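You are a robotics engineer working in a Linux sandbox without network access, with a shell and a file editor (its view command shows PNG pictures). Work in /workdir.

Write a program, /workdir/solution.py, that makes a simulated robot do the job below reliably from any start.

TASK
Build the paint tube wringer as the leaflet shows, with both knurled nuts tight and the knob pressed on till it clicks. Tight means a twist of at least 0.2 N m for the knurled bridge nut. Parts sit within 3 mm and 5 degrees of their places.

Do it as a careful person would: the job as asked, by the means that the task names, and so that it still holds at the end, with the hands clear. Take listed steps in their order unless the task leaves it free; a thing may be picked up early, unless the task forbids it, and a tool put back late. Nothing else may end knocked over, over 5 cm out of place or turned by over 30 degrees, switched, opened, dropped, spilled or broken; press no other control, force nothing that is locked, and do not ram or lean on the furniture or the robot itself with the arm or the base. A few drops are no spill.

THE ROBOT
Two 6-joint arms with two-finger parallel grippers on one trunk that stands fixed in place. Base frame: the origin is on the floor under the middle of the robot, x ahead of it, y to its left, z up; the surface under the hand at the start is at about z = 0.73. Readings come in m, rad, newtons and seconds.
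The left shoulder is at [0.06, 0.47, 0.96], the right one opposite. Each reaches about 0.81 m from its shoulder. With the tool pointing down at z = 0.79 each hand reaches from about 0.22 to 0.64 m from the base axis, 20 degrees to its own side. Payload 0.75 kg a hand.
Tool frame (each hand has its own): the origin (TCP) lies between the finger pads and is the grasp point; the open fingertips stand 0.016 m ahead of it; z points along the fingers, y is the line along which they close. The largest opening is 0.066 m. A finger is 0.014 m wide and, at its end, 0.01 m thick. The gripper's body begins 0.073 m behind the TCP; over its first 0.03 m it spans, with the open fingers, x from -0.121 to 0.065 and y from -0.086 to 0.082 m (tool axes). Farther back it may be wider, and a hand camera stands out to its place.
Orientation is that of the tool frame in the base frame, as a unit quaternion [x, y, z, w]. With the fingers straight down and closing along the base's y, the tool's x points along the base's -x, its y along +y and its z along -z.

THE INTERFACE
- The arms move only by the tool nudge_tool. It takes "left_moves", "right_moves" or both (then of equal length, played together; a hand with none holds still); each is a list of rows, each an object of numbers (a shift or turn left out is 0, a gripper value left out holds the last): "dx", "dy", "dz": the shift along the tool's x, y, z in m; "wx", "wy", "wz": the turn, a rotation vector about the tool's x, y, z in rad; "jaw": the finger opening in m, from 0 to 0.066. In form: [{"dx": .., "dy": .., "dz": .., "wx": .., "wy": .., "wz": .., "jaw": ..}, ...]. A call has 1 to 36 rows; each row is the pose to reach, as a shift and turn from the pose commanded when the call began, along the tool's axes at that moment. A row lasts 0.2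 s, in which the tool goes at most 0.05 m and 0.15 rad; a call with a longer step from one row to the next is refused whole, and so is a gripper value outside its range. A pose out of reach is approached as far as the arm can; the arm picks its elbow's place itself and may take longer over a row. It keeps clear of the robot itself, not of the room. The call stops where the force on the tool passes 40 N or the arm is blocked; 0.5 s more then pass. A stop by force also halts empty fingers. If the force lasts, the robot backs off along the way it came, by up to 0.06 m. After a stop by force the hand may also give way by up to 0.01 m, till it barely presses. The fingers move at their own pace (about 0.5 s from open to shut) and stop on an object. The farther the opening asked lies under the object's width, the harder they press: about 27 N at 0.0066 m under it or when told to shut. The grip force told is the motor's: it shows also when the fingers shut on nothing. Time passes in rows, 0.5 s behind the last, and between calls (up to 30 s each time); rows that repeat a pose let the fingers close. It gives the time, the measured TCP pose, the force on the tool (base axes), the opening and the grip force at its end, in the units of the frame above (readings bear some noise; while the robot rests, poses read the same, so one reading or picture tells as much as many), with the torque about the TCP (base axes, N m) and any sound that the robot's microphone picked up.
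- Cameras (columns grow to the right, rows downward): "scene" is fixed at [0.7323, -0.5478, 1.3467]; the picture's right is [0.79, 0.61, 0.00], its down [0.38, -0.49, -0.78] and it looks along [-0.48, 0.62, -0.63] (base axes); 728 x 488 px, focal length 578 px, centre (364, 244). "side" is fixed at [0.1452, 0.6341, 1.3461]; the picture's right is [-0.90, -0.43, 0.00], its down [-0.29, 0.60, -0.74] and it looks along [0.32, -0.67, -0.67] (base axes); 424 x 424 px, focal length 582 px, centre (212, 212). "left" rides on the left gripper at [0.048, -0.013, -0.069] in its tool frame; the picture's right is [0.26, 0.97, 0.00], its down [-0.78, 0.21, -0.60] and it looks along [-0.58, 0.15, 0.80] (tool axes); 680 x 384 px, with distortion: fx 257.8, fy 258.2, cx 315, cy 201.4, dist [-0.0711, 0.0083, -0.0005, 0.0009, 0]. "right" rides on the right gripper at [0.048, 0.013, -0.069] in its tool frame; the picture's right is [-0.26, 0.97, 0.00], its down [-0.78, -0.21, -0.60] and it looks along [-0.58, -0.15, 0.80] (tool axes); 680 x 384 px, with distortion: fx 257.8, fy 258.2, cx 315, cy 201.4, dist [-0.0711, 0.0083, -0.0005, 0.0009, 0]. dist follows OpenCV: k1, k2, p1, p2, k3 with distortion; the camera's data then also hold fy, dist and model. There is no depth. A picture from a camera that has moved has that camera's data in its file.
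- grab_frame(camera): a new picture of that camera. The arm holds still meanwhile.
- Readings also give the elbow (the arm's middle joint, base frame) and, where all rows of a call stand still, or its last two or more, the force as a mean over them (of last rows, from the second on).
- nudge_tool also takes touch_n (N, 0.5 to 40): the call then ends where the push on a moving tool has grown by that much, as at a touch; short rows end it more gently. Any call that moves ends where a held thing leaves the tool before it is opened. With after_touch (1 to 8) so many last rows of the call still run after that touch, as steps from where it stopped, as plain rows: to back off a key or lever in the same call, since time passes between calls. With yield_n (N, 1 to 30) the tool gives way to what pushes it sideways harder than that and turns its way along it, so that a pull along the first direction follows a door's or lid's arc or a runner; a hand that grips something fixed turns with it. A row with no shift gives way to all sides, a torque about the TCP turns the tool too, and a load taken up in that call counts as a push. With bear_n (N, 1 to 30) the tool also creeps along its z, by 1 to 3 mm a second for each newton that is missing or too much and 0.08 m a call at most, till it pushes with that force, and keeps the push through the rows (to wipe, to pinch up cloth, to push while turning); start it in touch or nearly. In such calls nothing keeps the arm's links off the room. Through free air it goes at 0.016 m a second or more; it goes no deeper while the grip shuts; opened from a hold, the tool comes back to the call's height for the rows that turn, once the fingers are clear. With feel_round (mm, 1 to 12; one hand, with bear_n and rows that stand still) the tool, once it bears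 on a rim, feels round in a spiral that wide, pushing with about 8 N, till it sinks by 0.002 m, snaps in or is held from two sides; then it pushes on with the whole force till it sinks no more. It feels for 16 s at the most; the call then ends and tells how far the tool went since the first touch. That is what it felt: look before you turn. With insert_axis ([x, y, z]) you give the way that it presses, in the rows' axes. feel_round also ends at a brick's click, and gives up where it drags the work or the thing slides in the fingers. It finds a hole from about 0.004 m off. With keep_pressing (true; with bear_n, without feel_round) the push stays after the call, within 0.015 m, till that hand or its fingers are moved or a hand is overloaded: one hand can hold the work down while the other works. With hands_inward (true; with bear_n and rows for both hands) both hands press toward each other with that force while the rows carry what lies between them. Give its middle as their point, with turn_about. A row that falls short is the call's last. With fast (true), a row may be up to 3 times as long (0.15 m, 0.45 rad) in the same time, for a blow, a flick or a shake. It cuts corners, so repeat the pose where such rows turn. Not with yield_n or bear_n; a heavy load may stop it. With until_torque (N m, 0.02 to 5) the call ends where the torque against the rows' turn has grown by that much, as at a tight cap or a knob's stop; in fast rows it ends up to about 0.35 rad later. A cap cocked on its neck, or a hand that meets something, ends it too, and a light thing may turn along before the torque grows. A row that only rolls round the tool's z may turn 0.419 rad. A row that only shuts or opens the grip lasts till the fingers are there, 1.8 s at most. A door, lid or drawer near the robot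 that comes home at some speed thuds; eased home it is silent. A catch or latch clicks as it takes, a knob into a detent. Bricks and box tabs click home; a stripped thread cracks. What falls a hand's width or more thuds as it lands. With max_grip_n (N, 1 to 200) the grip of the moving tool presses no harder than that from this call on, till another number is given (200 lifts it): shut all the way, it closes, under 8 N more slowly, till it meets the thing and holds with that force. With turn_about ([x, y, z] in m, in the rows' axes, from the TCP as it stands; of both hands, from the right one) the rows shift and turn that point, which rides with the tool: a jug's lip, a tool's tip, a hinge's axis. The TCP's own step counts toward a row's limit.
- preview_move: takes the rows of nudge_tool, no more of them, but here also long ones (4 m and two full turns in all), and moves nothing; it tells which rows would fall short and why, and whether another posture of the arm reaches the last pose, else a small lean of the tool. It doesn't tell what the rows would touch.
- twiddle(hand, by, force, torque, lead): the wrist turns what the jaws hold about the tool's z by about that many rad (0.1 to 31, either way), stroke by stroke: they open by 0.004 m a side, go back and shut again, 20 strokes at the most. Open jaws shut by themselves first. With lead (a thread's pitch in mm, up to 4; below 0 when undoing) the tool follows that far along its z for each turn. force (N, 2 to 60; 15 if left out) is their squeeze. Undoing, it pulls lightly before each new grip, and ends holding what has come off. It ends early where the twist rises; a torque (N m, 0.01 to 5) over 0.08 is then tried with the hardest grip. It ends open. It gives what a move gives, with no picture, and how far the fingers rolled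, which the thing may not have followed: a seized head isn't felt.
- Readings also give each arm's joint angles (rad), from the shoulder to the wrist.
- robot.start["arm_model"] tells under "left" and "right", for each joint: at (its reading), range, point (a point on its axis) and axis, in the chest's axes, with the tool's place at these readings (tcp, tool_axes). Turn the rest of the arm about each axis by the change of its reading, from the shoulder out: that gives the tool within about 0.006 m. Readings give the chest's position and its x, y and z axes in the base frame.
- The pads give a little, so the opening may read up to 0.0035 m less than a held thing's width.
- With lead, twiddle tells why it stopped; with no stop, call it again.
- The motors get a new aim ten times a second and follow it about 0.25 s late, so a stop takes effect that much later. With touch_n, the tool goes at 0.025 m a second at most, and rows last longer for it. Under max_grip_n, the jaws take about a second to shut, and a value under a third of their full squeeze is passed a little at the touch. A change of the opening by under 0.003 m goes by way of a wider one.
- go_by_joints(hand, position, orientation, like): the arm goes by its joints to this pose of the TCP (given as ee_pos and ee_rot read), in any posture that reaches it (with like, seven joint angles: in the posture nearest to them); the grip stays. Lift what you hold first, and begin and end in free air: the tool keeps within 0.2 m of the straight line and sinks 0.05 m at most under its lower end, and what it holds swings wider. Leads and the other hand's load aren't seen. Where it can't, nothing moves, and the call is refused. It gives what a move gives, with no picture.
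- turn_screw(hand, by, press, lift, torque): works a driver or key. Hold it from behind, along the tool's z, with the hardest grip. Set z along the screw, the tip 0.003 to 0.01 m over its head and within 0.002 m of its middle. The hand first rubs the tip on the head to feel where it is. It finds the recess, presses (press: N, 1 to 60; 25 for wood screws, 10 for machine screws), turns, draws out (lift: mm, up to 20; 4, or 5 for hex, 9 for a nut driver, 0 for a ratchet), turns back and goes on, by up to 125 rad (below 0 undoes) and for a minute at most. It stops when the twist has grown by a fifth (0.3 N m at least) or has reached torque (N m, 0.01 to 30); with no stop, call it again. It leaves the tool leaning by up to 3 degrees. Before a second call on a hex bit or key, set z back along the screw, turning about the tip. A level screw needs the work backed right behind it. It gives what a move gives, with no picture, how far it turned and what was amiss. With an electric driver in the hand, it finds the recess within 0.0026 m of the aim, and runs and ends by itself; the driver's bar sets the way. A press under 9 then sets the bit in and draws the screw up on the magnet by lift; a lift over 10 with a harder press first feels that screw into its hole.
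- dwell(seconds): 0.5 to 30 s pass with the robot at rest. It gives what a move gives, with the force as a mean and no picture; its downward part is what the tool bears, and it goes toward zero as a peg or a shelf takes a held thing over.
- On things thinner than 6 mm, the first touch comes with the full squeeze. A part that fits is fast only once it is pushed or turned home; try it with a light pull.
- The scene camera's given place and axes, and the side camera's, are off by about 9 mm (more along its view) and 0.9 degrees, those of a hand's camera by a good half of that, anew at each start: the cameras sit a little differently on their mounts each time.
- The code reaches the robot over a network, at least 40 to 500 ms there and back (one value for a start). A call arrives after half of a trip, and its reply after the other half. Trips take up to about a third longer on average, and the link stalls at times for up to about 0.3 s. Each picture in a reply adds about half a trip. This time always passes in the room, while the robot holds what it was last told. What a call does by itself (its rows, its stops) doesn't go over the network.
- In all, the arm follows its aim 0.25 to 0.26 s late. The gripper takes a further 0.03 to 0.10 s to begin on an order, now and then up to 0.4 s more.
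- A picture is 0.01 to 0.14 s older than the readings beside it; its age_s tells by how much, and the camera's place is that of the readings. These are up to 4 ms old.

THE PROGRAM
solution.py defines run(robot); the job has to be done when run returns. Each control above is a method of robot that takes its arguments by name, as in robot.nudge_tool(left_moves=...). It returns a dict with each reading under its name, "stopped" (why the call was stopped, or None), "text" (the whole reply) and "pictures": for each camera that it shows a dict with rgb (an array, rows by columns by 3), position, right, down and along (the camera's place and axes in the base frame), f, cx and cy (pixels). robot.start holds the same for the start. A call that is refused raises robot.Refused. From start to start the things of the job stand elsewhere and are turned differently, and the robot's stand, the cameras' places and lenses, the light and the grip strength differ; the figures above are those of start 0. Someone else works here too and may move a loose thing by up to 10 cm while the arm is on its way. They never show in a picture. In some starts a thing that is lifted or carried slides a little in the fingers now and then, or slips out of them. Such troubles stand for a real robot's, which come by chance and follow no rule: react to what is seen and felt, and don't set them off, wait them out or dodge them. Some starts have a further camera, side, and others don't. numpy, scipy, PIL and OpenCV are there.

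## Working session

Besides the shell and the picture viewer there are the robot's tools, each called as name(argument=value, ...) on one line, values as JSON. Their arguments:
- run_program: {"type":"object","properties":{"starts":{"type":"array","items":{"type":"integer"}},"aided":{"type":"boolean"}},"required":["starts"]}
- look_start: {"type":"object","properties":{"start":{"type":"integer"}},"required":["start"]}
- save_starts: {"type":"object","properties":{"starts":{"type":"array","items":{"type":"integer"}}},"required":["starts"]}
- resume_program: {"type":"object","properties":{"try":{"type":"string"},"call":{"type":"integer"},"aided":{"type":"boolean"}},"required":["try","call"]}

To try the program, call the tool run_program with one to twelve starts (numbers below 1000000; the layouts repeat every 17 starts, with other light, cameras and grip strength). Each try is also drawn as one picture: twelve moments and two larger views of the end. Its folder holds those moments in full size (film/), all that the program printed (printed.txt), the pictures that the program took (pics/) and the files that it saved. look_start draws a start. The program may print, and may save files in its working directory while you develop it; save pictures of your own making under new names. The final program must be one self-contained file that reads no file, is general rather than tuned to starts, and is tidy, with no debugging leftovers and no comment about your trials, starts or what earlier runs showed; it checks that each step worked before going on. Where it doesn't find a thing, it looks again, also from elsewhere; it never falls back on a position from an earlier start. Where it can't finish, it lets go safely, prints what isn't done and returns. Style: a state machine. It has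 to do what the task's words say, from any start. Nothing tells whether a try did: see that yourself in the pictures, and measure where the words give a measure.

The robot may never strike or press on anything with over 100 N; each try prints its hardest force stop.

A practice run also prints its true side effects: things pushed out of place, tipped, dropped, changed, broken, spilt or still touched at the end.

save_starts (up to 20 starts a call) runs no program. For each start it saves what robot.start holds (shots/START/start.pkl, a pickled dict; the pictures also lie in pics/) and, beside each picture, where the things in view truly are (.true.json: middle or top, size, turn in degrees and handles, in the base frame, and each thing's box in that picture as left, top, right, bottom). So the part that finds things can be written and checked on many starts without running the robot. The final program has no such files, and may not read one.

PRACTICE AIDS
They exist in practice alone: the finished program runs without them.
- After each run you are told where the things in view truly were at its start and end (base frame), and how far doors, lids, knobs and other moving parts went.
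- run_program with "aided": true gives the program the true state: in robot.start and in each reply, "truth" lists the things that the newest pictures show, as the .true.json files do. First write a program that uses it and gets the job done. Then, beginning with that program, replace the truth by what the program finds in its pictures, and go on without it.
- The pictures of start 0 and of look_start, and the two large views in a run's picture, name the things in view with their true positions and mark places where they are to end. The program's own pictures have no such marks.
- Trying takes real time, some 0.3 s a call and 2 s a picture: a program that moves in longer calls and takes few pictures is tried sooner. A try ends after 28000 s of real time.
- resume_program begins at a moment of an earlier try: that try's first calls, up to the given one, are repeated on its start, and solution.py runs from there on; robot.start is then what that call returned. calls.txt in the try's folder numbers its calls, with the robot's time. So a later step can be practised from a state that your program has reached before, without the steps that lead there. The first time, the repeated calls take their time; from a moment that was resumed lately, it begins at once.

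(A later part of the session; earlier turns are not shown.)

```bash
cd /workdir && cat src/25_shapes* src/27_parts*
```

```text
# ---------------------------------------------------------------------------------------------- shapes

def block(xs, ys, zs):
    return np.array([[x, y, z] for x in xs for y in ys for z in zs], float)


def ring(radius, height, sides=24, at=(0, 0)):
    angles = np.arange(sides) * 2 * np.pi / sides
    return np.c_[at[0] + radius * np.cos(angles), at[1] + radius * np.sin(angles), np.full(sides, height)]


def rod(*rings, sides=24, at=(0, 0)):
    """A round body along z from (radius, height) pairs."""
    return np.concatenate([ring(radius, height, sides, at) for radius, height in rings])


def prism(outline, ys):
    return np.array([[x, y, z] for x, z in outline for y in ys], float)


PAD = block((-7, 7), (0, 10), (0, 16)) * MM
FINGER = [(16, -1.5, 8.5, 0, 2.5), (0, -8, 12.5, 1, 9.5), (-20, -16, 19.5, 2.2, 18.5), (-42, -27, 29, 3.5, 26),
          (-52, -27, 29, 4, 28), (-73, -22, 23, 5, 28)]


def finger(opening, side):
    """A finger's cross-sections in the tool's frame, from its tip back."""
    return np.array([[[x, side * (y + opening / MM / 2), z] for x, y in ((a, c), (b, c), (b, d), (a, d))]
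                     for z, a, b, c, d in FINGER]) * MM


def finger_mask(view, mount, opening):
    mask = np.zeros((view.height, view.width), np.uint8)
    for side in (-1, 1):
        sections = finger(opening, side)
        for near, far in zip(sections, sections[1:]):
            points = np.linspace(near, far, 8).reshape(-1, 3)
            points = points[unit(points - mount[:3, 3]) @ mount[:3, 2] > 0.2]
            if len(points) > 2:
                cv2.fillConvexPoly(mask, cv2.convexHull(view.project(points, mount).round().astype(np.int32)), 1)
    return grow(mask, 5)


class Shape:
    """A rigid thing as a union of convex bodies (corner points in mm), with points along its edges."""

    def __init__(self, bodies, holes=(), step=2.0):
        self.bodies = [np.asarray(body, float) * MM for body in bodies]
        self.planes, rows = [], []
        for body in self.bodies:
            hull = ConvexHull(body)
            self.planes.append(np.unique(hull.equations.round(6), axis=0))
            for i, j in ((i, j) for i, beside in enumerate(hull.neighbors) for j in beside if i < j):
                one, other = hull.equations[[i, j], :3]
                if one @ other < 0.9995:
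                    a, b = body[np.intersect1d(hull.simplices[i], hull.simplices[j])]
                    count = max(1, round(norm(b - a) / MM / step))
                    rows += [[a + (b - a) * (k + 0.5) / count, unit(b - a), one, other] for k in range(count)]
        sharp = [one @ other < 0.8 for _, _, one, other in rows]
        for points, facing in holes:
            tangents = unit(np.roll(points, -1, 0) - np.roll(points, 1, 0))
            rows += [[point * MM, tangent, facing, facing] for point, tangent in zip(points, tangents)]
            sharp += [True] * len(points)
        self.points, self.tangents, self.one, self.other = np.moveaxis(np.array(rows), 1, 0)
        self.sharp = np.array(sharp)
        self.corners = np.concatenate(self.bodies)
        self.middle = (self.corners.min(0) + self.corners.max(0)) / 2
        self.radius = norm(self.corners - self.middle).max()

    def hides(self, place, eye, points):
        """Which of the points lie behind this thing, as seen from the eye."""
        eye, points = carry(inverse(place), eye), carry(inverse(place), points)
        hidden = np.zeros(len(points), bool)
        near = np.nonzero(norm(np.cross(unit(points - eye), self.middle - eye)) < self.radius)[0]
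        for planes in self.planes if len(near) else ():
            start, rate = planes[:, :3] @ eye + planes[:, 3] + 0.15 * MM, (points[near] - eye) @ planes[:, :3].T
            cut = -start / np.where(np.abs(rate) < 1e-12, 1e-12, rate)
            hidden[near] |= np.where(rate < 0, cut, 0).max(1).clip(0) < np.where(rate >= 0, cut, 1).min(1).clip(max=1)
        return hidden

    def edges(self, place, view, others=()):
        """The edge points that the view shows, their directions, and which of them belong to the outline."""
        eye = view.place[:3, 3]
        sight = carry(inverse(place), eye) - self.points
        one, other = (sight * self.one).sum(1) > 0, (sight * self.other).sum(1) > 0
        index = np.nonzero((one != other) | (one & self.sharp))[0]
        index = index[view.shows(carry(place, self.points[index]), 6)]
        for shape, where in [(self, place), *others]:
            index = index[~shape.hides(where, eye, carry(place, self.points[index]))]
        return carry(place, self.points[index]), self.tangents[index] @ place[:3, :3].T, (one != other)[index]


COLOUR_MIX = np.array([[1, 1, 1], [2.5, -2.5, 0], [1, 1, -2]]).T / 3
CLEAR_EDGE = 0.06


def edge_peaks(view, points, tangents, span):
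    """For each model point: its pixel, the direction across its edge, and the colour steps along that line."""
    pixels = view.project(points)
    along = unit(view.project(points + 0.1 * MM * tangents) - pixels)
    across = along[:, ::-1] * [-1, 1]
    steps = np.arange(-span - 1, span + 1.01, 0.5)
    probe = pixels[:, None, None] + steps[:, None, None] * across[:, None, None] + np.c_[[-1.2, 0, 1.2]] * along[:, None, None]
    colours = sample(view.soft, probe).mean(2)
    change = norm((colours[:, 2:] - colours[:, :-2]) @ COLOUR_MIX) / (colours.mean((1, 2))[:, None] + 25)
    a, b, c = change[:, :-2], change[:, 1:-1], change[:, 2:]
    offsets = steps[2:-2] + 0.25 * np.clip((a - c) / np.minimum(a - 2 * b + c, -1e-9), -1, 1)
    strength = np.where((b > a) & (b >= c), b ** 2 / (b ** 2 + CLEAR_EDGE ** 2), 0)
    return pixels, across, offsets, strength * (0.5 + 0.5 * b / (change.max(1, keepdims=True) + 1e-9))


def fit(shape, guess, views, spread, others=(), spans=(8, 4, 3)):
    """Moves the shape onto the pictures' edges. The spread (six deviations in the outer axes, or their
    covariance) tells how far from the guess it may be. Gives the pose and a score from 0 to 1."""
    spread = np.asarray(spread, float)
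    trust = np.linalg.inv(np.diag(spread ** 2) if spread.ndim == 1 else spread)
    place, score = guess, 0.0
    for span in spans:
        slopes, offsets, strengths = [], [], []
        for view in views:
            points, tangents, _ = shape.edges(place, view, others)
            if len(points):
                pixels, across, offset, strength = edge_peaks(view, points, tangents, span)
                slope = np.stack([((view.project(points + 1e-5 * e) - pixels) * across).sum(1) for e in np.eye(3)], 1) / 1e-5
                slopes.append(np.c_[slope, np.cross(points - place[:3, 3], slope)])
                offsets.append(offset)
                strengths.append(strength)
        if sum(map(len, slopes)) < 12:
            return place, 0.0
        slope, offset, strength = map(np.concatenate, (slopes, offsets, strengths))
        step, away = np.zeros(6), gap(place, guess)
        for width in np.geomspace(span / 2.5, max(0.6, span / 7), 7):
            miss = offset - (slope @ step)[:, None]
            belief = strength * np.exp(-(miss / width) ** 2 / 2)
            belief /= belief.sum(1, keepdims=True) + 0.15
            weight = 0.5 / max(1, width) ** 2
            step += np.linalg.solve(weight * slope.T @ (slope * belief.sum(1)[:, None]) + trust,
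                                    weight * slope.T @ (belief * miss).sum(1) - trust @ (away + step))
        place = stepped(place, step)
        score = (strength * np.exp(-(offset - (slope @ step)[:, None]) ** 2 / 2)).max(1).mean()
    return place, score


def best_of(fits):
    return max(fits, key=lambda found: found[1])


# ---------------------------------------------------------------------------------------------- the kit

SLOT_X, STUD_X, STUD_Y, STUD_TOP, CHEEK_TOP = 20.0, 37.0, 40.0, 93.3, 74.0
BRIDGE_THICK = 9.0
SHAFT_END = 67.6
ALONG_SHAFT = turn([np.pi / 2, 0, 0])


def frame_shape():
    bodies = [block((-55, 59.6), (-57.8, 57.8), (5, 15)), block((-49.3, -20.6), (-25.3, 25.3), (15, 19.5)),
              prism([(-9.7, 15), (52, 15), (46, CHEEK_TOP), (2, CHEEK_TOP)], (46, 49.7))]
    for side in (-1, 1):
        faces = (34.2 * side, 46 * side)
        bodies += [prism([(-9.7, 15), (15.7, 15), (15.7, 69), (13.8, CHEEK_TOP), (2, CHEEK_TOP)], faces),
                   prism([(52, 15), (24.3, 15), (24.3, 69), (26.2, CHEEK_TOP), (46, CHEEK_TOP)], faces),
                   block((14, 26), faces, (15, 33.7)),
                   rod((2.7, CHEEK_TOP), (2.7, STUD_TOP - 1), (1.8, STUD_TOP), sides=12, at=(STUD_X, STUD_Y * side))]
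    return Shape(bodies, step=3)


def roller_shape(long_end):
    return Shape([rod((10.8, -32.5), (10.8, 32.5)), rod((3, -44.3), (3.8, -43.3), (3.8, long_end - 1), (3, long_end), sides=12)])


FRAME = frame_shape()
STEEL, BRASS = roller_shape(SHAFT_END), roller_shape(44.3)
BRIDGE = Shape([block((-23, 23), (-51.9, 51.9), (0, BRIDGE_THICK))] + [block((-10, -4), (y - 4, y + 4), (-8, 0)) for y in (-40, 40)],
               [(ring(3.2, z, 12, (10, y)), way * EZ) for y in (-STUD_Y, STUD_Y) for z, way in ((BRIDGE_THICK, 1), (0, -1))])
NUT = Shape([rod((13.85, 4), (13.85, 13.2), (13.15, 14), sides=32), rod((6.5, 0), (6.5, 4), sides=16)],
            [(ring(3.2, 14, 12), EZ), (ring(3.2, 0, 12), -EZ)])
KNOB = Shape([rod((18.8, 8), (18.8, 19.8), (16, 23), sides=36), rod((9.5, 0), (9.5, 8), sides=20)], [(ring(4, 0, 10), -EZ)])


FIXTURES = Shape([block((x - 15, x + 15), (y - 5, y + 5), (0, 19)) for x in (-60, 40) for y in (134, 216)]
                 + [block((46, 88), (y - 5, y + 5), (0, 9)) for y in (-145, -195)] + [rod((4, 0), (4, 12), sides=8, at=(-105, -165))], step=20)
ROBOT_FRONT = 0.195
ROBOT_SLAB = Shape([block((-300, 179), (-700, 700), (770, 836))], step=500)


def spread_about(place, deviations, origin):
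    """The covariance at an origin, in the outer axes, of deviations along and about the axes of a place."""
    lever = np.kron(np.eye(2), place[:3, :3])
    lever[:3, 3:] = np.cross(place[:3, :3].T, origin - place[:3, 3]).T
    return lever @ np.diag(np.asarray(deviations) ** 2) @ lever.T
```

```bash
cd /workdir && cat src/30_arm* src/35_kinds*
```

```text
# ---------------------------------------------------------------------------------------------- arms

UPPER_ARM, ELBOW_OFFSET, FOREARM, HAND = 0.3059, 0.1959, 0.300, 0.1998
REACH, EASY_REACH = 0.592, 0.58
OPEN = 0.066
MOST_TRIM = np.array([0, 0, 0, 0.04, 0.025, 0.05])
ROW_KEYS = ("dx", "dy", "dz", "wx", "wy", "wz")


def forward(shoulder, q):
    """Tool pose for the angles of waist, shoulder, elbow, forearm roll, wrist bend and wrist roll."""
    waist = rot_z(q[0])
    forearm = waist @ rot_y(q[1] + q[2])
    tool = forearm @ rot_z(q[3]) @ rot_y(q[4]) @ rot_z(q[5])
    upper = waist @ rot_y(q[1] + ELBOW_OFFSET)[:, 2]
    return pose(tool, shoulder + upper * UPPER_ARM + forearm[:, 2] * FOREARM + tool[:, 2] * HAND)


def backward(shoulder, tool):
    """The joint angles for a tool pose, with the elbow up."""
    wrist = tool[:3, 3] - tool[:3, 2] * HAND - shoulder
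    span = np.clip(norm(wrist), 0.05, UPPER_ARM + FOREARM - 1e-6)
    waist, slope = np.arctan2(wrist[1], wrist[0]), np.arctan2(np.hypot(wrist[0], wrist[1]), wrist[2])
    upper = slope - np.arccos((UPPER_ARM ** 2 + span ** 2 - FOREARM ** 2) / (2 * UPPER_ARM * span)) - ELBOW_OFFSET
    fore = slope + np.arccos((FOREARM ** 2 + span ** 2 - UPPER_ARM ** 2) / (2 * FOREARM * span))
    rest = (rot_z(waist) @ rot_y(fore)).T @ tool[:3, :3]
    return np.array([waist, upper, fore - upper, np.arctan2(rest[1, 2], rest[0, 2]),
                     np.arccos(np.clip(rest[2, 2], -1, 1)), np.arctan2(rest[2, 1], -rest[2, 0])])


class Calibration:
    """Turns an arm's read joint angles into its true pose: joint zeros, the arm's foot, the camera's mount."""

    SPREAD = np.r_[0.02, 0.01, 0.01, 0.05, 0.04, 0.06, 0.03, 0.03, 0.005, 0.005, 0.005, 0.03, [0.006] * 3, [0.007] * 3]

    def __init__(self, shoulder, base, mount):
        self.shoulder, self.base_guess, self.mount_guess = shoulder, base, mount
        self.sightings = []
        self._set(np.zeros(18))

    def _set(self, values):
        self.values, self.zeros = values, values[:6]
        self.base = stepped(self.base_guess, values[6:12])
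        self.mount = stepped(self.mount_guess, values[12:])

    def tool(self, q):
        return self.base @ forward(self.shoulder, q + self.zeros)

    def joints(self, tool):
        return backward(self.shoulder, inverse(self.base) @ tool) - self.zeros

    def add(self, q, view):
        lever = np.eye(6)
        lever[:3, 3:] = np.cross(np.eye(3), view.place[:3, 2] * 0.085).T
        spread = lever @ np.linalg.inv(view.information) @ lever.T + np.diag(np.r_[[0.25 * MM] * 3, [0.0008] * 3] ** 2)
        self.sightings.append((q, view.place, np.linalg.cholesky(np.linalg.inv(spread)).T @ lever))

        def errors(values):
            self._set(values)
            misses = [weight @ gap(place, self.tool(q) @ self.mount) for q, place, weight in self.sightings]
            return np.concatenate(misses + [values / self.SPREAD])

        self._set(least_squares(errors, self.values, x_scale=self.SPREAD, loss="soft_l1", f_scale=3, max_nfev=8).x)


class Friction:
    """How far each joint trails its command: a sag, and a dead band against the way it moves."""

    def __init__(self):
        self.state = np.c_[[0, -18, -9, 0, 0, 0], [5.5, 14, 5.5, 2.5, 3, 3.5]] * 1e-3
        self.spread = np.array([np.diag([5e-3, 2.5e-3]) ** 2] * 6)

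    def lag(self, ways):
        return self.state[:, 0] + ways * self.state[:, 1]

    def unsettle(self, amount):
        self.spread += np.diag([amount, amount / 3]) ** 2

    def learn(self, ways, lags, noise):
        for j in np.nonzero(np.abs(ways) > 0.9)[0]:
            row = np.array([1, ways[j]])
            gain = self.spread[j] @ row / (row @ self.spread[j] @ row + noise ** 2)
            self.state[j] += gain * np.clip(lags[j] - row @ self.state[j], -0.012, 0.012)
            self.spread[j] -= np.outer(gain, row @ self.spread[j])
        self.state[:, 1] = np.clip(self.state[:, 1], 0.001, 0.03)


class Arm:
    """One arm with its camera. Poses given to it and taken from it are true ones, in the mat's frame."""

    def __init__(self, robot, side, mat, sounds):
        start = robot.start
        self.robot, self.side = robot, side
        self.outward = 1 if side == "left" else -1
        self.shoulder = np.array(start["chest position"]) + start["arm_model"][side]["point"][1]
        self.sounds = sounds
        self.note(start)
        self.command = self.read
        self.model = Calibration(self.shoulder, inverse(mat), inverse(self.read) @ View(start["pictures"][side]).read)
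        self.friction = Friction()
        self.ways, self.trim = np.zeros((2, 6))
        self.aim = self.q
        self.touch_up = np.eye(4)
        self.mat_colours = []

    def note(self, reply):
        self.read = pose(Rotation.from_quat(reply[self.side + "_ee_rot"]).as_matrix(), reply[self.side + "_ee_pos"])
        self.q = backward(self.shoulder, self.read)
        self.opening = reply[self.side + "_gripper_width"]
        self.force = np.array(reply.get(self.side + "_mean force", reply[self.side + "_contact_force"]))
        self.torque = np.array(reply[self.side + "_ft_torque"])
        self.sounds += [line for line in reply.get("text", "").splitlines() if line.startswith("heard")]
        self.reply = reply
        return reply

    @property
    def tool(self):
        return self.touch_up @ self.model.tool(self.q)

    @property
    def root(self):
        return carry(self.model.base, self.shoulder)

    def joints(self, tool):
        return self.model.joints(inverse(self.touch_up) @ tool)

    def stretch(self, tool):
        return norm(tool[:3, 3] - tool[:3, 2] * HAND - self.root)

    def reaches(self, tool, limit=REACH):
        if not 0.25 < self.stretch(tool) < limit:
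            return False
        q = self.joints(tool)
        return q[1] < 1.195 and abs(q[3]) < 2.0 and 0.3 < q[4] < 2.1 and abs(q[5]) < 2.95

    def pulled_in(self, tool):
        """The pose, moved toward the shoulder as far as it is out of reach."""
        while self.stretch(tool) > REACH + 0.008:
            tool = shifted(tool, unit(self.root - tool[:3, 3] + tool[:3, 2] * HAND) * MM)
        return tool

    def way_through(self, goals):
        """The tool's poses on the way, and whether the wrist stays clear of its straight position."""
        route = np.array(self.route(self.q, goals, 0.012))
        smooth = route[:, 4].min() > min(0.25, self.q[4] - 0.02) and np.abs(route[:, 3]).max() < 2.3
        return [self.touch_up @ self.model.tool(q) for q in route], smooth

    def look(self, learn=False):
        """A picture from the hand camera, with the camera's true place."""
        view = View(self.robot.grab_frame(camera=self.side)["pictures"][self.side])
        self.read = view.read @ inverse(self.model.mount_guess)
        self.q = backward(self.shoulder, self.read)
        view.fingers = finger_mask(view, self.model.mount, self.opening)
        guess = self.model.tool(self.q) @ self.model.mount
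        fit = GridFit(view)
        if len(self.model.sightings) < 6 or not fit.run(guess, blind=False):
            fit.run(guess, blind=True)
            if len(self.model.sightings) >= 6 and norm(gap(view.place, guess)[:3]) > 8 * MM:
                view.place, view.located = guess, False
        if view.located and learn:
            self.model.add(self.q, view)
        elif view.located:
            self.touch_up = view.place @ inverse(guess)
        else:
            view.place = self.touch_up @ guess
        view.tool = view.place @ inverse(self.model.mount)
        if learn or not self.mat_colours:
            green = view.green()
            self.mat_colours.append(np.median(view.soft[green], 0) if green.any() else [70, 90, 80])
        view.mat_colour = np.median(self.mat_colours, 0)
        return view

    def _route(self, start, goal, speed):
        """Joint angles along a straight line of the tool; the wrist roll goes the way its range allows."""
        a, b = forward(self.shoulder, start), forward(self.shoulder, goal)
        tip = turn_of(swing(a[:3, 2], b[:3, 2]))
        spin = abs(goal[5] - start[5]) + abs(goal[0] - start[0]) + abs(goal[3] - start[3]) + norm(tip)
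        count = max(norm(b[:3, 3] - a[:3, 3]) / speed, spin / min(0.12, speed * 8))
        shares = np.arange(1, int(count) + 2) / (int(count) + 1)
        if count > 4:
            shares = np.r_[shares[0] / 3, shares[:-1], 1 - shares[0] / 3, 1 - shares[0] / 9, 1]
        route = []
        for share in shares:
            q = backward(self.shoulder, pose(turn(tip * share) @ a[:3, :3], a[:3, 3] + share * (b - a)[:3, 3]))
            q[5] = start[5] + share * (goal[5] - start[5])
            route.append(q)
        return route

    def route(self, start, goals, speed):
        route = [start]
        for goal in goals:
            route += self._route(route[-1], self.joints(goal), speed)
        return route

    def _send(self, commands):
        """Plays commanded poses, split where a step or a call would be too long."""
        poses, last = [], self.command
        for command in commands:
            step = gap(command, last)
            parts = int(max(norm(step[:3]) / 0.048, norm(step[3:]) / 0.145)) + 1
            poses += [stepped(last, step * (k + 1) / parts) for k in range(parts)]
            last = command
        while poses:
            batch, poses = poses[:36], poses[36:]
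            local = [inverse(self.command) @ p for p in batch]
            rows = [dict(zip(ROW_KEYS, np.r_[p[:3, 3], turn_of(p[:3, :3])].tolist())) for p in local]
            reply = self.note(self.robot.nudge_tool(**{self.side + "_moves": rows}))
            if reply["stopped"] or "short by" in reply["text"]:
                self.command, self.aim = self.read, self.q
                raise Trouble(f"{reply['stopped'] or 'a pose was out of reach'}")
            self.command = batch[-1]

    def follow(self, route, wait=1):
        """Plays joint angles, each joint led by its friction. The first row is where the arm is meant to be now."""
        commands, held = [], route[0].copy()
        for q in route[1:]:
            moving = np.abs(q - held) > 0.0006
            self.ways = np.where(moving, np.sign(q - held), self.ways)
            held = np.where(moving, q, held)
            commands.append(forward(self.shoulder, q + self.trim + self.friction.lag(self.ways)))
        self.aim = route[-1]
        self.friction.unsettle(0.0008 + 0.006 * min(np.abs(route[-1] - route[0])[:5].max(), 0.6))
        self._send(commands + commands[-1:] * wait)

    def move(self, *goals, speed=0.03, free=True, wait=1):
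        """Goes straight from goal to goal. Not free: the tool may touch something, so nothing is learnt from its lag."""
        route = self.route(self.q if free else self.aim, goals, speed)
        self.trim = self.trim * (not free)
        self.follow(route, wait)
        if free:
            lags = backward(self.shoulder, self.command) - self.q
            self.friction.learn(self.ways, lags, 0.0015 + 0.12 * min(speed, np.abs(route[-1] - route[0]).max() / 3))

    def swing_round(self, tools, first, last, wait=1):
        """Carries the tool through some of these closely spaced poses; joints that hardly take part rest in the middle of their play."""
        route = np.array([self.joints(tool) for tool in tools])
        still = np.ptp(route, axis=0) < 0.005
        route[:, still], self.ways[still] = route[:, still].mean(0), 0
        self.follow(route[first:last + 1], wait)

    def bend(self, points, misses, axis):
        """Shifts points that ride with the tool across an axis by the wrist alone, whose joints stick least."""
        now = carry(self.model.tool(self.q), points)
        slopes = np.array([(carry(self.model.tool(self.q + 1e-4 * e), points) - now) / 1e-4 for e in np.eye(6)[3:]])
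        slopes = sideways(slopes, axis).reshape(3, -1)
        step = np.r_[0, 0, 0, np.linalg.solve(slopes @ slopes.T + 1e-4 * np.eye(3), slopes @ misses.ravel())]
        trim = np.clip(self.trim + step, -MOST_TRIM, MOST_TRIM)
        command = forward(self.shoulder, backward(self.shoulder, self.command) + trim - self.trim)
        self.trim = trim
        self._send([command] * 2)

    def wiggle(self, radius):
        """Circles the fingers twice by the wrist, to free a part that rests on an edge."""
        middle, commands = backward(self.shoulder, self.command), []
        for angle, share in zip(np.arange(20) * np.pi / 4, np.interp(np.arange(20), (-1, 4, 14, 18), (0, 1, 1, 0))):
            roll, bend = share * radius / HAND * np.array([np.sin(angle) / np.sin(self.q[4]), np.cos(angle)])
            commands.append(forward(self.shoulder, middle + [0, 0, 0, roll, bend, -roll * np.cos(self.q[4])]))
        self._send(commands)

    def settle(self, goal, points, axis, within, along=np.inf, tries=6):
        """Corrects the pose till points that ride with the tool are where the goal puts them, across and along an axis."""
        for left in range(tries, -1, -1):
            misses = carry(goal, points) - carry(self.tool, points)
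            level, aside = abs(misses.mean(0) @ axis) < along, norm(sideways(misses, axis)).max()
            LOG("  settle", misses.mean(0) * 1e3, aside * 1e3)
            if level and aside < within:
                return True
            if left and level and (aside < 3 * MM or along == np.inf):
                self.bend(points, sideways(misses, axis), axis)
            elif left:
                self.move(goal, speed=0.008)
        return False

    def relax(self):
        """Takes away what push the arm has on the thing that it holds or touches."""
        self.ways, self.trim = np.zeros((2, 6))
        self.follow([self.q] * 2)

    def set_jaws(self, opening):
        self.note(self.robot.nudge_tool(**{self.side + "_moves": [{"jaw": float(opening)}] * 3}))

    def reset_command(self, goal=None):
        """Goes by the joints to a pose in free air, so that the commanded pose is known exactly again."""
        self.aim = self.q if goal is None else self.joints(goal)
        self.command = forward(self.shoulder, self.aim + self.friction.lag(0))
        self.ways, self.trim = np.zeros((2, 6))
        self.note(self.robot.go_by_joints(hand=self.side, position=self.command[:3, 3].tolist(),
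                                          orientation=Rotation.from_matrix(self.command[:3, :3]).as_quat().tolist(),
                                          like=self.reply[self.side + "_joint angles"]))


# ---------------------------------------------------------------------------------------------- grips

class Grip:
    """A way to hold a part: the tool's pose in the part's frame, with the jaws open and shut. A rough one only serves to shift the part."""

    def __init__(self, tool, shut, width, opening, cost=0.0, rough=False):
        self.tool, self.shut, self.width, self.opening, self.cost, self.rough = tool, shut, width, opening, cost, rough


def grip_from_above(lying, point, floor, width, opening, lean, skew=0, cost=0.0, rough=False):
    """For a part with the attitude lying: the jaws close along y, the middle line of their pads passes through the point,
    and their ends come down to floor below it (mm). The tool leans about y (degrees). It may come skewed about x;
    the part then squares up as the jaws shut."""
    rot = DOWN @ rot_y(np.radians(lean))
    back = pose(None, -EZ * (floor * MM + (PAD @ rot[2]).min()) / rot[2, 2])
    tool, shut = (pose(lying.T @ turn(EX * np.radians(angle)) @ rot, np.array(point) * MM) @ back for angle in (skew, 0))
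    return Grip(tool, shut, width * MM, opening * MM, cost + (lean / 25) ** 2, rough)


class Kind:
    """A sort of part: its shape and look, how it may be held, how it is symmetric, how it may lie, and the points that guide it in."""

    def __init__(self, shape, tint, grips, turns, rests, guides=((0, 0, 0),), twin=None):
        self.shape, self.tint, self.grips, self.rests = shape, tint, grips, rests
        self.guides = np.array(guides) * MM
        self.fine_grips = [grip for grip in grips if not grip.rough]
        self.twin = None if twin is None else pose(twin)
        self.turns = [pose(rot) for rot in turns]
        body = shape.bodies[0]
        self.centre = (body.min(0) + body.max(0)) / 2
        self.inside = self.centre + 0.6 * (np.linspace(body, self.centre, 3, endpoint=False).reshape(-1, 3) - self.centre)

    def squared(self, place):
        """The same pose of a round part, with its x level."""
        if len(self.turns) == 1:
            return place
        axis = place[:3, 2]
        x = unit(np.cross(EZ, axis) if abs(axis[2]) < 0.995 else np.cross(EY, axis))
        return pose(np.c_[x, np.cross(axis, x), axis], place[:3, 3])

    def uprights(self, place):
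        """The part's own directions that point up when it lies on a level floor."""
        if self.shape in (STEEL, BRASS):
            return [unit(place[2, :3] * [1, 1, 0])]
        return [BRIDGE_REST[2]] if self.shape is BRIDGE else [EZ, -EZ]

    def between_jaws(self, held):
        """How a part with this pose in the tool's frame comes to sit when the jaws shut on it."""
        axis = held[:3, 0 if self.shape is BRIDGE else 2]
        rot = swing(axis, axis * ([0, 1, 0] if self.shape is BRIDGE else [1, 0, 1])) @ held[:3, :3]
        return pose(rot, carry(held, self.centre) * [1, 0, 1] - rot @ self.centre)

    def next_rests(self, place):
        """The attitudes to let the part go in, each with the one that it then settles in.
        A part that lies on its face is turned over by way of its rim."""
        if self.shape in (STEEL, BRASS):
            return [(rot @ ALONG_SHAFT,) * 2 for rot in about_z(90)]
        if place[2, 2] < -0.3:
            return [(rot @ rot_y(np.pi / 2),) * 2 for rot in about_z(45)]
        if self.shape is BRIDGE:
            return [(rot @ BRIDGE_REST @ rot_y(-np.radians(BRIDGE_SKEW)), rot @ BRIDGE_REST) for rot in about_z(45)]
        return [(np.eye(3),) * 2]

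    def lying(self, rot, spot, floor=0.0):
        """The pose with this attitude, its centre over the spot and its lowest point on the floor."""
        height = 0.0 if self.shape is FRAME else -(self.shape.corners @ rot[2]).min()
        return pose(rot, [*(spot[:2] - (rot @ self.centre)[:2]), floor + height])


def about_z(step):
    return [rot_z(angle) for angle in np.radians(np.arange(0, 360, step))]


def round_rests():
    tipped = [rot @ rot_y(angle) for angle in (0.75, 1.7) for rot in about_z(45)]
    return [np.eye(3), rot_y(np.pi)] + tipped


def roller_grips():
    return [grip_from_above(rot_z(flip) @ ALONG_SHAFT, (0, 0, along), depth + 0.08 * abs(lean), 21.4, 35, lean,
                            cost=abs(along) / 12 + (8.5 - depth) / 3)
            for flip in (-np.pi / 2, np.pi / 2) for lean in range(-30, 31, 10) for along in (0, -12, 12) for depth in (8.5, 5.5)]


def bridge_grips():
    """The bridge lies aslant on its feet; jaws that come nearer to level get deeper round it."""
    skews, floors = {BRIDGE_SKEW: 0.0, 14: 1.0, 0: 0.5, -BRIDGE_SKEW: 1.5}, {6: 0.0, 3.5: 1.0, 0: 4.0}
    return [grip_from_above(rot_z(side * np.pi / 2), (0, along, 4.5), floor, 46, 55, lean, skew * side,
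                            skews[skew] + floors[floor] + abs(along) / 12, rough=abs(along) > 15)
            for skew in skews for floor in floors for side in (-1, 1) for along in (0, -15, 15, -30, 30, -42, 42)
            for lean in (0, -8, 8, -15, 15, -22, 22, -30, 30, -37, 37, -45, 45)]


def round_grips(middle, floor, rough_floors, width, weight):
    """Across the rim of a nut or knob, whose middle is this far from the hub's end: lying on its hub, on its face, or on its rim."""
    grips = [grip_from_above(np.eye(3), (0, 0, middle), floor, width, width + 13, lean) for lean in range(-50, 51, 5)]
    for lying, depth in zip((np.eye(3), rot_y(np.pi), rot_y(np.pi / 2), rot_y(-np.pi / 2)), (*rough_floors, 7, 7)):
        grips += [grip_from_above(lying, (0, 0, middle), depth - less, width, width + 8, lean, skew, 1 + abs(skew) / 8 + less / 2, rough=True)
                  for lean in range(-56, 57, 4) for skew in range(-16, 17, 4) for less in (0, 3.5) if abs(lean) + 2 * abs(skew) <= 60]
    for grip in grips:
        grip.cost *= weight
    return grips


BRIDGE_REST, BRIDGE_SKEW = rot_y(0.283), 10
JOURNALS, BRIDGE_HOLES = ((0, 0, -40), (0, 0, 40)), ((10, -STUD_Y, 0), (10, STUD_Y, 0))
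ROLLER_RESTS = [rot @ ALONG_SHAFT for rot in about_z(22.5)]
STEEL_KIND = Kind(STEEL, "grey", roller_grips(), about_z(10), ROLLER_RESTS, JOURNALS, rot_y(np.pi))
BRASS_KIND = Kind(BRASS, "gold", roller_grips(), about_z(10) + [rot_y(np.pi) @ rot for rot in about_z(10)], ROLLER_RESTS[:8], JOURNALS)
BRIDGE_KIND = Kind(BRIDGE, "black", bridge_grips(), [np.eye(3)],
                   [rot @ rot_y(tip) for rot in about_z(15) for tip in (0, 0.283, 0.55)], BRIDGE_HOLES, rot_z(np.pi))
NUT_KIND = Kind(NUT, "gold", round_grips(8, 6, (5, 4.5), 26.4, 1), about_z(15), round_rests())
KNOB_KIND = Kind(KNOB, "cream", round_grips(14, 8, (4, 6), 37.6, 0.5), about_z(15), round_rests())
FRAME_KIND = Kind(FRAME, "red", [], [np.eye(3)], about_z(15))
```

```bash
cd /workdir && cat src/40_search* src/50_planning*
```

```text
# ---------------------------------------------------------------------------------------------- finding parts

FLAT = np.array([4 * MM, 4 * MM, 1e-6, 1e-6, 1e-6, 0.05])
LOOSE = np.array([6 * MM, 6 * MM, 5 * MM, 0.25, 0.25, 0.25])
SEARCH_CELL = 0.003
SEARCH_AREA = np.stack(np.meshgrid(np.arange(-0.2, 0.19, SEARCH_CELL), np.arange(-0.43, 0.4, SEARCH_CELL), [0.008], indexing="ij"), -1)[:, :, 0]
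LEDGES = np.array([80, 15, 40, 62]) * MM


def floor_at(points):
    return np.where((np.abs(np.asarray(points)[..., :2]) < MAT_HALF).all(-1), 0.0, TABLE)


def in_sight(view, points, others):
    seen = view.shows(points)
    for shape, place in others:
        seen[seen] = ~shape.hides(place, view.place[:3, 3], points[seen])
    return seen


def cover(kind, place, views, others):
    """The share of the part's place that has the part's colour."""
    points = carry(place, kind.inside)
    seen = [hit for view in views for hit in view.tinted(kind.tint, points)[in_sight(view, points, others)]]
    return np.mean(seen) if len(seen) > 3 else 0.0


def best_views(views, spot, others, count):
    """The views that show this spot best."""
    points = spot + np.r_[ring(0.015, 0.0, 8), [[0, 0, 0.005]]]
    worth = np.array([in_sight(view, points, others).mean() ** 2 / norm(view.place[:3, 3] - spot) for view in views])
    return [views[i] for i in np.argsort(-worth)[:count] if worth[i] > 0]


def colour_map(tint, views, others, level):
    """Over the table: the share of the views that see this colour there, just above a level."""
    points = SEARCH_AREA.reshape(-1, 3) + level * EZ
    votes, looks = np.zeros((2, len(points)), np.float32)
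    for view in views:
        seen = unit(view.place[:3, 3] - points)[:, 2] > 0.4
        seen[seen] = in_sight(view, points[seen], others)
        votes[seen] += view.tinted(tint, points[seen])
        looks += seen
    return ((votes + 0.1) / (looks + 0.3)).reshape(SEARCH_AREA.shape[:2])


def guesses(kind, views, others, count, level):
    """For each patch of the part's colour and about its size, the ways the part might lie there."""
    share, matches = colour_map(kind.tint, views, others, level), []
    half = int(kind.shape.radius / SEARCH_CELL) + 5
    for rot in kind.rests:
        outline = ((kind.shape.bodies[0] - kind.centre) @ rot.T)[:, 1::-1] / SEARCH_CELL + half
        inside = cv2.fillConvexPoly(np.zeros((2 * half + 1,) * 2, np.float32), cv2.convexHull(outline.round().astype(np.int32)), 1)
        around = grow(inside, 9) - inside
        matches.append(cv2.filter2D(share, -1, inside / inside.sum() - around / around.sum()))
    matches = np.array(matches)
    best = matches.max(0)
    peaks = np.argwhere((best >= cv2.dilate(best, np.ones((11, 11)))) & (best > 0.1))
    for i, j in sorted(peaks, key=lambda peak: -best[tuple(peak)])[:count]:
        near = np.s_[max(i - 3, 0):i + 4, max(j - 3, 0):j + 4]
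        spots = [(match[near].max(), SEARCH_AREA[near].reshape(-1, 3)[match[near].argmax()]) for match in matches]
        yield [kind.lying(rot, spot, level or floor_at(spot)) for rot, (match, spot) in zip(kind.rests, spots) if match > 0.65 * best[i, j]]


def rate(kind, guess, views, others, spread, spans):
    """The fitted pose, and from 0 to 1 how well edges and colour agree with it."""
    place, score = fit(kind.shape, guess, views, spread, others, spans)
    corners = carry(place, kind.shape.corners)
    sunk = max(0.0, (floor_at(corners) - corners[:, 2]).max() - 2 * MM)
    return place, score * np.sqrt(cover(kind, place, views, others)) - 30 * sunk


def identify(kind, starts, views, others):
    """The pose that best explains the pictures, from these first guesses. A plain way of lying is preferred."""
    views = best_views(views, carry(starts[0], kind.centre), others, 7)
    spread = FLAT * 2 if kind is FRAME_KIND else LOOSE

    def top(found):
        return sorted(found, key=lambda item: -item[1])

    tries = top(rate(kind, start, views[:3], others, spread, (12, 8, 5)) for start in starts)
    place, score = top(rate(kind, place, views, others, spread, (8, 5, 3)) for place, _ in tries[:4])[0]
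    if kind.twin is not None:
        place, score = top(rate(kind, place @ flip, views, others, spread, (4, 3)) for flip in (np.eye(4), kind.twin))[0]
    spot = carry(place, kind.centre)
    for upright in kind.uprights(place):
        if angle_between(place[:3, :3] @ upright, EZ) < 0.25:
            rest = kind.lying(swing(place[:3, :3] @ upright, EZ) @ place[:3, :3], spot, floor_at(spot))
            rest, rest_score = rate(kind, rest, views, others, FLAT, (4, 3))
            if rest_score > 0.88 * score:
                return kind.squared(rest), max(score, rest_score)
    return kind.squared(place), score


def search(kind, views, others, count, hints, front):
    """Up to count poses of parts of this kind beyond the robot's front, with their scores, the surest first.
    It tries the hinted poses, then the table, then the frame's ledges."""
    found = []
    levels, least = ([0.0], 0.17) if kind is FRAME_KIND else ([0.0, *LEDGES], 0.25)
    for starts in chain(hints, *(guesses(kind, views, others, 2 if level else count + 3, level) for level in levels)):
        found = sorted(found + [identify(kind, starts, views, others)], key=lambda item: -item[1])
        LOG("  candidates", *[x for item in found[:3] for x in item])
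        found = [(place, score) for k, (place, score) in enumerate(found)
                 if score > least and place[0, 3] > front and all(norm(place[:3, 3] - better[:3, 3]) > 0.015 for better, _ in found[:k])]
        if sum(score > 0.5 for _, score in found) >= count:
            break
    return found[:count]


# ---------------------------------------------------------------------------------------------- room to move

def skin(body, step):
    """Points spread over the surface of a convex body."""
    points = []
    for a, b, c in body[ConvexHull(body).simplices]:
        n = int(max(norm(b - a), norm(c - a), norm(c - b)) / step * 1.5) + 1
        points += [a + (b - a) * i / n + (c - a) * j / n for i in range(n + 1) for j in range(n + 1 - i)]
    points = np.concatenate([body, points])
    return np.concatenate([body, points[np.unique((points / step).round(), axis=0, return_index=True)[1]]])


PALM = MM * np.concatenate([skin(body, 9) for body in (
    block((-24, 24), (-86, 86), (-100, -73)), block((22, 66), (-32, 32), (-95, -69)), rod((42, -100), (42, -235), sides=12),
    prism([(-24, -80), (-112, -92), (-122, -100), (-122, -122), (-80, -140), (-24, -140)], (-24, 24)))])
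ONE_FINGER = np.concatenate([skin(body.reshape(-1, 3), 4 * MM) for body in [PAD] + [finger(0, 1)[k:k + 2] for k in range(1, len(FINGER) - 1)]])
RELEASE = 9 * MM
RELAY_COST, MISHAP_COST, DETOUR_COST = 2.0, 4.0, 15.0
ALIKE = np.array([0.012, 0.012, 0.012, 0.2, 0.2, 0.2])
ROOMY_SPOT = np.array([-0.1, -0.08])
ARC_STEP = 0.135


def fingers(opening):
    one = ONE_FINGER + [0, opening / 2, 0]
    return np.concatenate([one, one * [1, -1, 1]])


class Terrain:
    """The height of everything around the mat, as a map, and the tool's poses in which a pick has failed."""

    CELL, CORNER, SIZE = 0.002, np.array([-0.5, -0.6]), (460, 600)
    LEAFLET_FOOT, LEAFLET_SLOPE, LEAFLET_TOP = 0.18, 2.1, 0.27
    MARGINS = ((6 * MM, 16 * MM, 0.0), (4 * MM, 10 * MM, 0.7), (2 * MM, 4 * MM, 3.0))

    def __init__(self, solids, mishaps=()):
        self.mishaps = mishaps
        self.cells = self.CORNER + self.CELL * np.moveaxis(np.indices(self.SIZE), 0, -1)
        self.floor = floor_at(self.cells).astype(np.float32)
        leaflet = np.minimum((self.cells[..., 0] - self.LEAFLET_FOOT) * self.LEAFLET_SLOPE, self.LEAFLET_TOP)
        self.things = np.where(leaflet > 0, leaflet, -1).astype(np.float32)
        self.maps = {}
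        for shape, place in solids:
            for body, planes in zip(shape.bodies, shape.planes):
                self._add(carry(place, body), planes @ inverse(place))

    def _add(self, corners, planes):
        low, high = self._cell(corners.min(0)), self._cell(corners.max(0)) + 1
        area = np.s_[low[0]:high[0], low[1]:high[1]]
        slope = np.where(np.abs(planes[:, 2]) < 1e-4, 1e-4, planes[:, 2])
        level = -(self.cells[area] @ planes[:, :2].T + planes[:, 3] - 0.5 * MM) / slope
        top, bottom = level[..., slope > 0].min(-1), level[..., slope < 0].max(-1)
        self.things[area] = np.maximum(self.things[area], np.where(top >= bottom, top, -1))

    def _cell(self, points):
        return np.clip(((points[..., :2] - self.CORNER) / self.CELL).round().astype(int), 0, np.array(self.SIZE) - 1)

    def rise(self, points, margin, grazing=False):
        """How far the points must go up to keep the margin; grazing ones may come close to the floor."""
        if (margin, grazing) not in self.maps:
            disc = cv2.getStructuringElement(cv2.MORPH_ELLIPSE, (2 * round(margin / self.CELL) + 1,) * 2)
            floor = cv2.dilate(self.floor, np.ones((3, 3))) if grazing else cv2.dilate(self.floor, disc) + margin
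            self.maps[margin, grazing] = np.maximum(floor, cv2.dilate(self.things, disc) + margin)
        return (self.maps[margin, grazing][tuple(self._cell(points).T)] - points[:, 2]).max()

    def tightness(self, tools, opening):
        """A cost for how closely the hand passes other things at these poses; infinite where it would touch."""
        tips, palm = (np.concatenate([carry(tool, points) for tool in tools]) for points in (fingers(opening), PALM))
        for tip_margin, palm_margin, cost in self.MARGINS:
            if self.rise(tips, tip_margin, grazing=True) <= 0 and self.rise(palm, palm_margin) <= 0:
                return cost
        return np.inf

    def wariness(self, tool):
        return MISHAP_COST * sum(norm(gap(tool, mishap) / ALIKE) < 1 for mishap in self.mishaps)


def backed(tool, distance):
    return shifted(tool, -distance * tool[:3, 2])


def raised(place, height):
    return shifted(place, height * EZ)


def strain(arm, tool):
    """A cost that grows as the arm nears its full stretch, where it is least exact."""
    return (max(0.0, arm.stretch(tool) - 0.555) / 0.025) ** 2


def awkwardness(arm, tool):
    """Strain, jaws that close aslant, and a twisted wrist."""
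    return strain(arm, tool) + 6 * tool[2, 1] ** 2 + 0.05 * norm(arm.joints(tool)[[3, 5]])


class Choice:
    """An arm, a grip, and the tool's pose for them."""

    def __init__(self, cost, arm, grip, tool):
        self.cost, self.arm, self.grip, self.tool = cost, arm, grip, tool
        self.arc = None

    @property
    def total(self):
        return self.cost + self.grip.cost


def choose(arm, grip, places, terrain, way_in=None):
    """The best of a part's equivalent poses to hold it in. With way_in, the part comes from that side and the camera looks ahead."""
    best = Choice(np.inf, arm, grip, None)
    tools = [place @ (grip.tool if way_in is None else grip.shut) for place in places]
    tools = [tool for tool in tools if tool[2, 2] < -0.5 and arm.reaches(tool)
             and (way_in is None or (tool @ arm.model.mount)[:3, 2] @ way_in < 0)]
    for cost, _, tool in sorted((awkwardness(arm, t) + terrain.wariness(t), i, t) for i, t in enumerate(tools)):
        if cost >= best.cost:
            break
        path = [backed(tool, distance) for distance in (0, 0.008, 0.02, 0.045)]
        opening = grip.opening
        if way_in is not None:
            path += [shifted(tool, way_in * distance) for distance in (0.02, 0.04)]
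            opening = grip.width + RELEASE
        cost += terrain.tightness(path, opening)
        if cost < best.cost and all(arm.reaches(step, REACH + 0.008) for step in path):
            best = Choice(cost, arm, grip, tool)
    return best


def choices(arms, kind, grips, place, terrain, way_in=None):
    """Every arm and grip that can hold a part in this pose."""
    found = (choose(arm, grip, [place @ turned for turned in kind.turns], terrain, way_in) for arm in arms for grip in grips)
    return {(choice.arm, choice.grip): choice for choice in found if choice.cost < np.inf}


def turning_choices(arms, seat, terrain):
    """Every arm and grip that can turn a nut on this seat, each with its longest clockwise arc of angles.
    Where the stud is too far for an upright tool, a leaning one swings round the stud's axis."""
    found = {}
    for arm, grip in ((arm, grip) for arm in arms for grip in NUT_KIND.fine_grips if grip.tool[2, 2] < -0.75):
        arcs, roll = [[]], -np.inf
        for angle in -ARC_STEP * np.arange(4 * np.pi / ARC_STEP):
            tool = seat @ pose(rot_z(angle)) @ grip.tool
            fine = arm.reaches(raised(tool, 0.01)) and abs(arm.joints(tool)[5]) < 2.8 and arm.joints(tool)[4] > 0.45
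            if not fine or arm.joints(tool)[5] < roll:
                arcs.append([])
            if fine and terrain.tightness([raised(tool, 3 * MM)], grip.opening) < np.inf:
                arcs[-1].append(angle)
            else:
                arcs.append([])
            roll = arm.joints(tool)[5] if fine else -np.inf
        arc = list(max(arcs, key=len))
        while arc and arm.stretch(seat @ pose(rot_z(arc[0])) @ grip.tool) > EASY_REACH:
            arc.pop(0)
        if len(arc) > 6:
            tool = seat @ pose(rot_z(arc[0])) @ grip.tool
            found[arm, grip] = Choice(100 / len(arc) - 2.5 - grip.cost / 2, arm, grip, tool)
            found[arm, grip].arc = np.array(arc)
    return found


def free_spots(kind, place, terrain, height):
    """Where on the bare mat a part may be put down for a while: its pose when let go from this height, and at rest."""
    for held, rested in kind.next_rests(place):
        for x in np.arange(-0.14, 0.141, 0.035):
            for y in np.arange(-0.225, 0.226, 0.0375):
                spot = kind.lying(rested, np.array([x, y]))
                outline = carry(spot, kind.shape.points)
                if (np.abs(outline[:, :2]) < MAT_HALF - 0.008).all() and terrain.rise(outline * [1, 1, 0] + 1e-4, 0.012, True) <= 0:
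                    yield kind.lying(held, np.array([x, y]), height), spot


def cheapest(found, count):
    """Of each arm's choices, the few that cost least."""
    found = sorted(found, key=lambda choice: choice.total)
    return [choice for k, choice in enumerate(found) if sum(other.arm is choice.arm for other in found[:k]) < count]


def relay(kind, place, firsts, puts, terrain, limit=np.inf, height=0.0):
    """The best way to lay a part down so that it can go on from there: its cost, the pick, the pose to let it go in, and its rest."""
    best, lasts = (limit, None, None, None), cheapest(puts.values(), 6)
    least = min([first.total for first in firsts], default=0.0)
    for release, spot in free_spots(kind, place, terrain, height):
        base = RELAY_COST + 3 * (norm(spot[:2, 3] - place[:2, 3]) + norm(spot[:2, 3]))
        ends = [spot @ turned for turned in kind.turns]
        onward = DETOUR_COST + 30 * norm(spot[:2, 3] - ROOMY_SPOT)
        for last in lasts:
            if last.total < min(best[0] - base - least, onward):
                onward = min(onward, last.total + choose(last.arm, last.grip, ends, terrain).cost)
        for first in firsts:
            cost = base + onward + first.total
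            if cost < best[0]:
                put = choose(first.arm, first.grip, [release @ turned for turned in kind.turns], terrain, EZ)
                if cost + put.cost < best[0]:
                    best = (cost + put.cost, first, put.tool @ inverse(put.grip.shut), spot)
    return best


def plan(arms, kind, place, puts, terrain):
    """How to bring a part to one of the puts: the pick, and the put unless the part has to be laid down first."""
    picks = choices(arms, kind, kind.fine_grips, place, terrain)
    direct = [(picks[key].cost + put.total, picks[key], put) for key, put in puts.items() if key in picks]
    cost, pick, put = min(direct, key=lambda option: option[0], default=(np.inf, None, None))
    if cost > RELAY_COST + min(put.total for put in puts.values()) + 1:
        picks.update(choices(arms, kind, [grip for grip in kind.grips if grip.rough], place, terrain))
        cost, first, _, _ = relay(kind, place, cheapest(picks.values(), 10 if place[2, 2] > -0.3 else 60), puts, terrain, cost)
        if first is not None:
            pick, put = first, None
    LOG("plan", cost, pick and pick.arm.side, pick and pick.tool, put and put.tool)
    return pick, put
```

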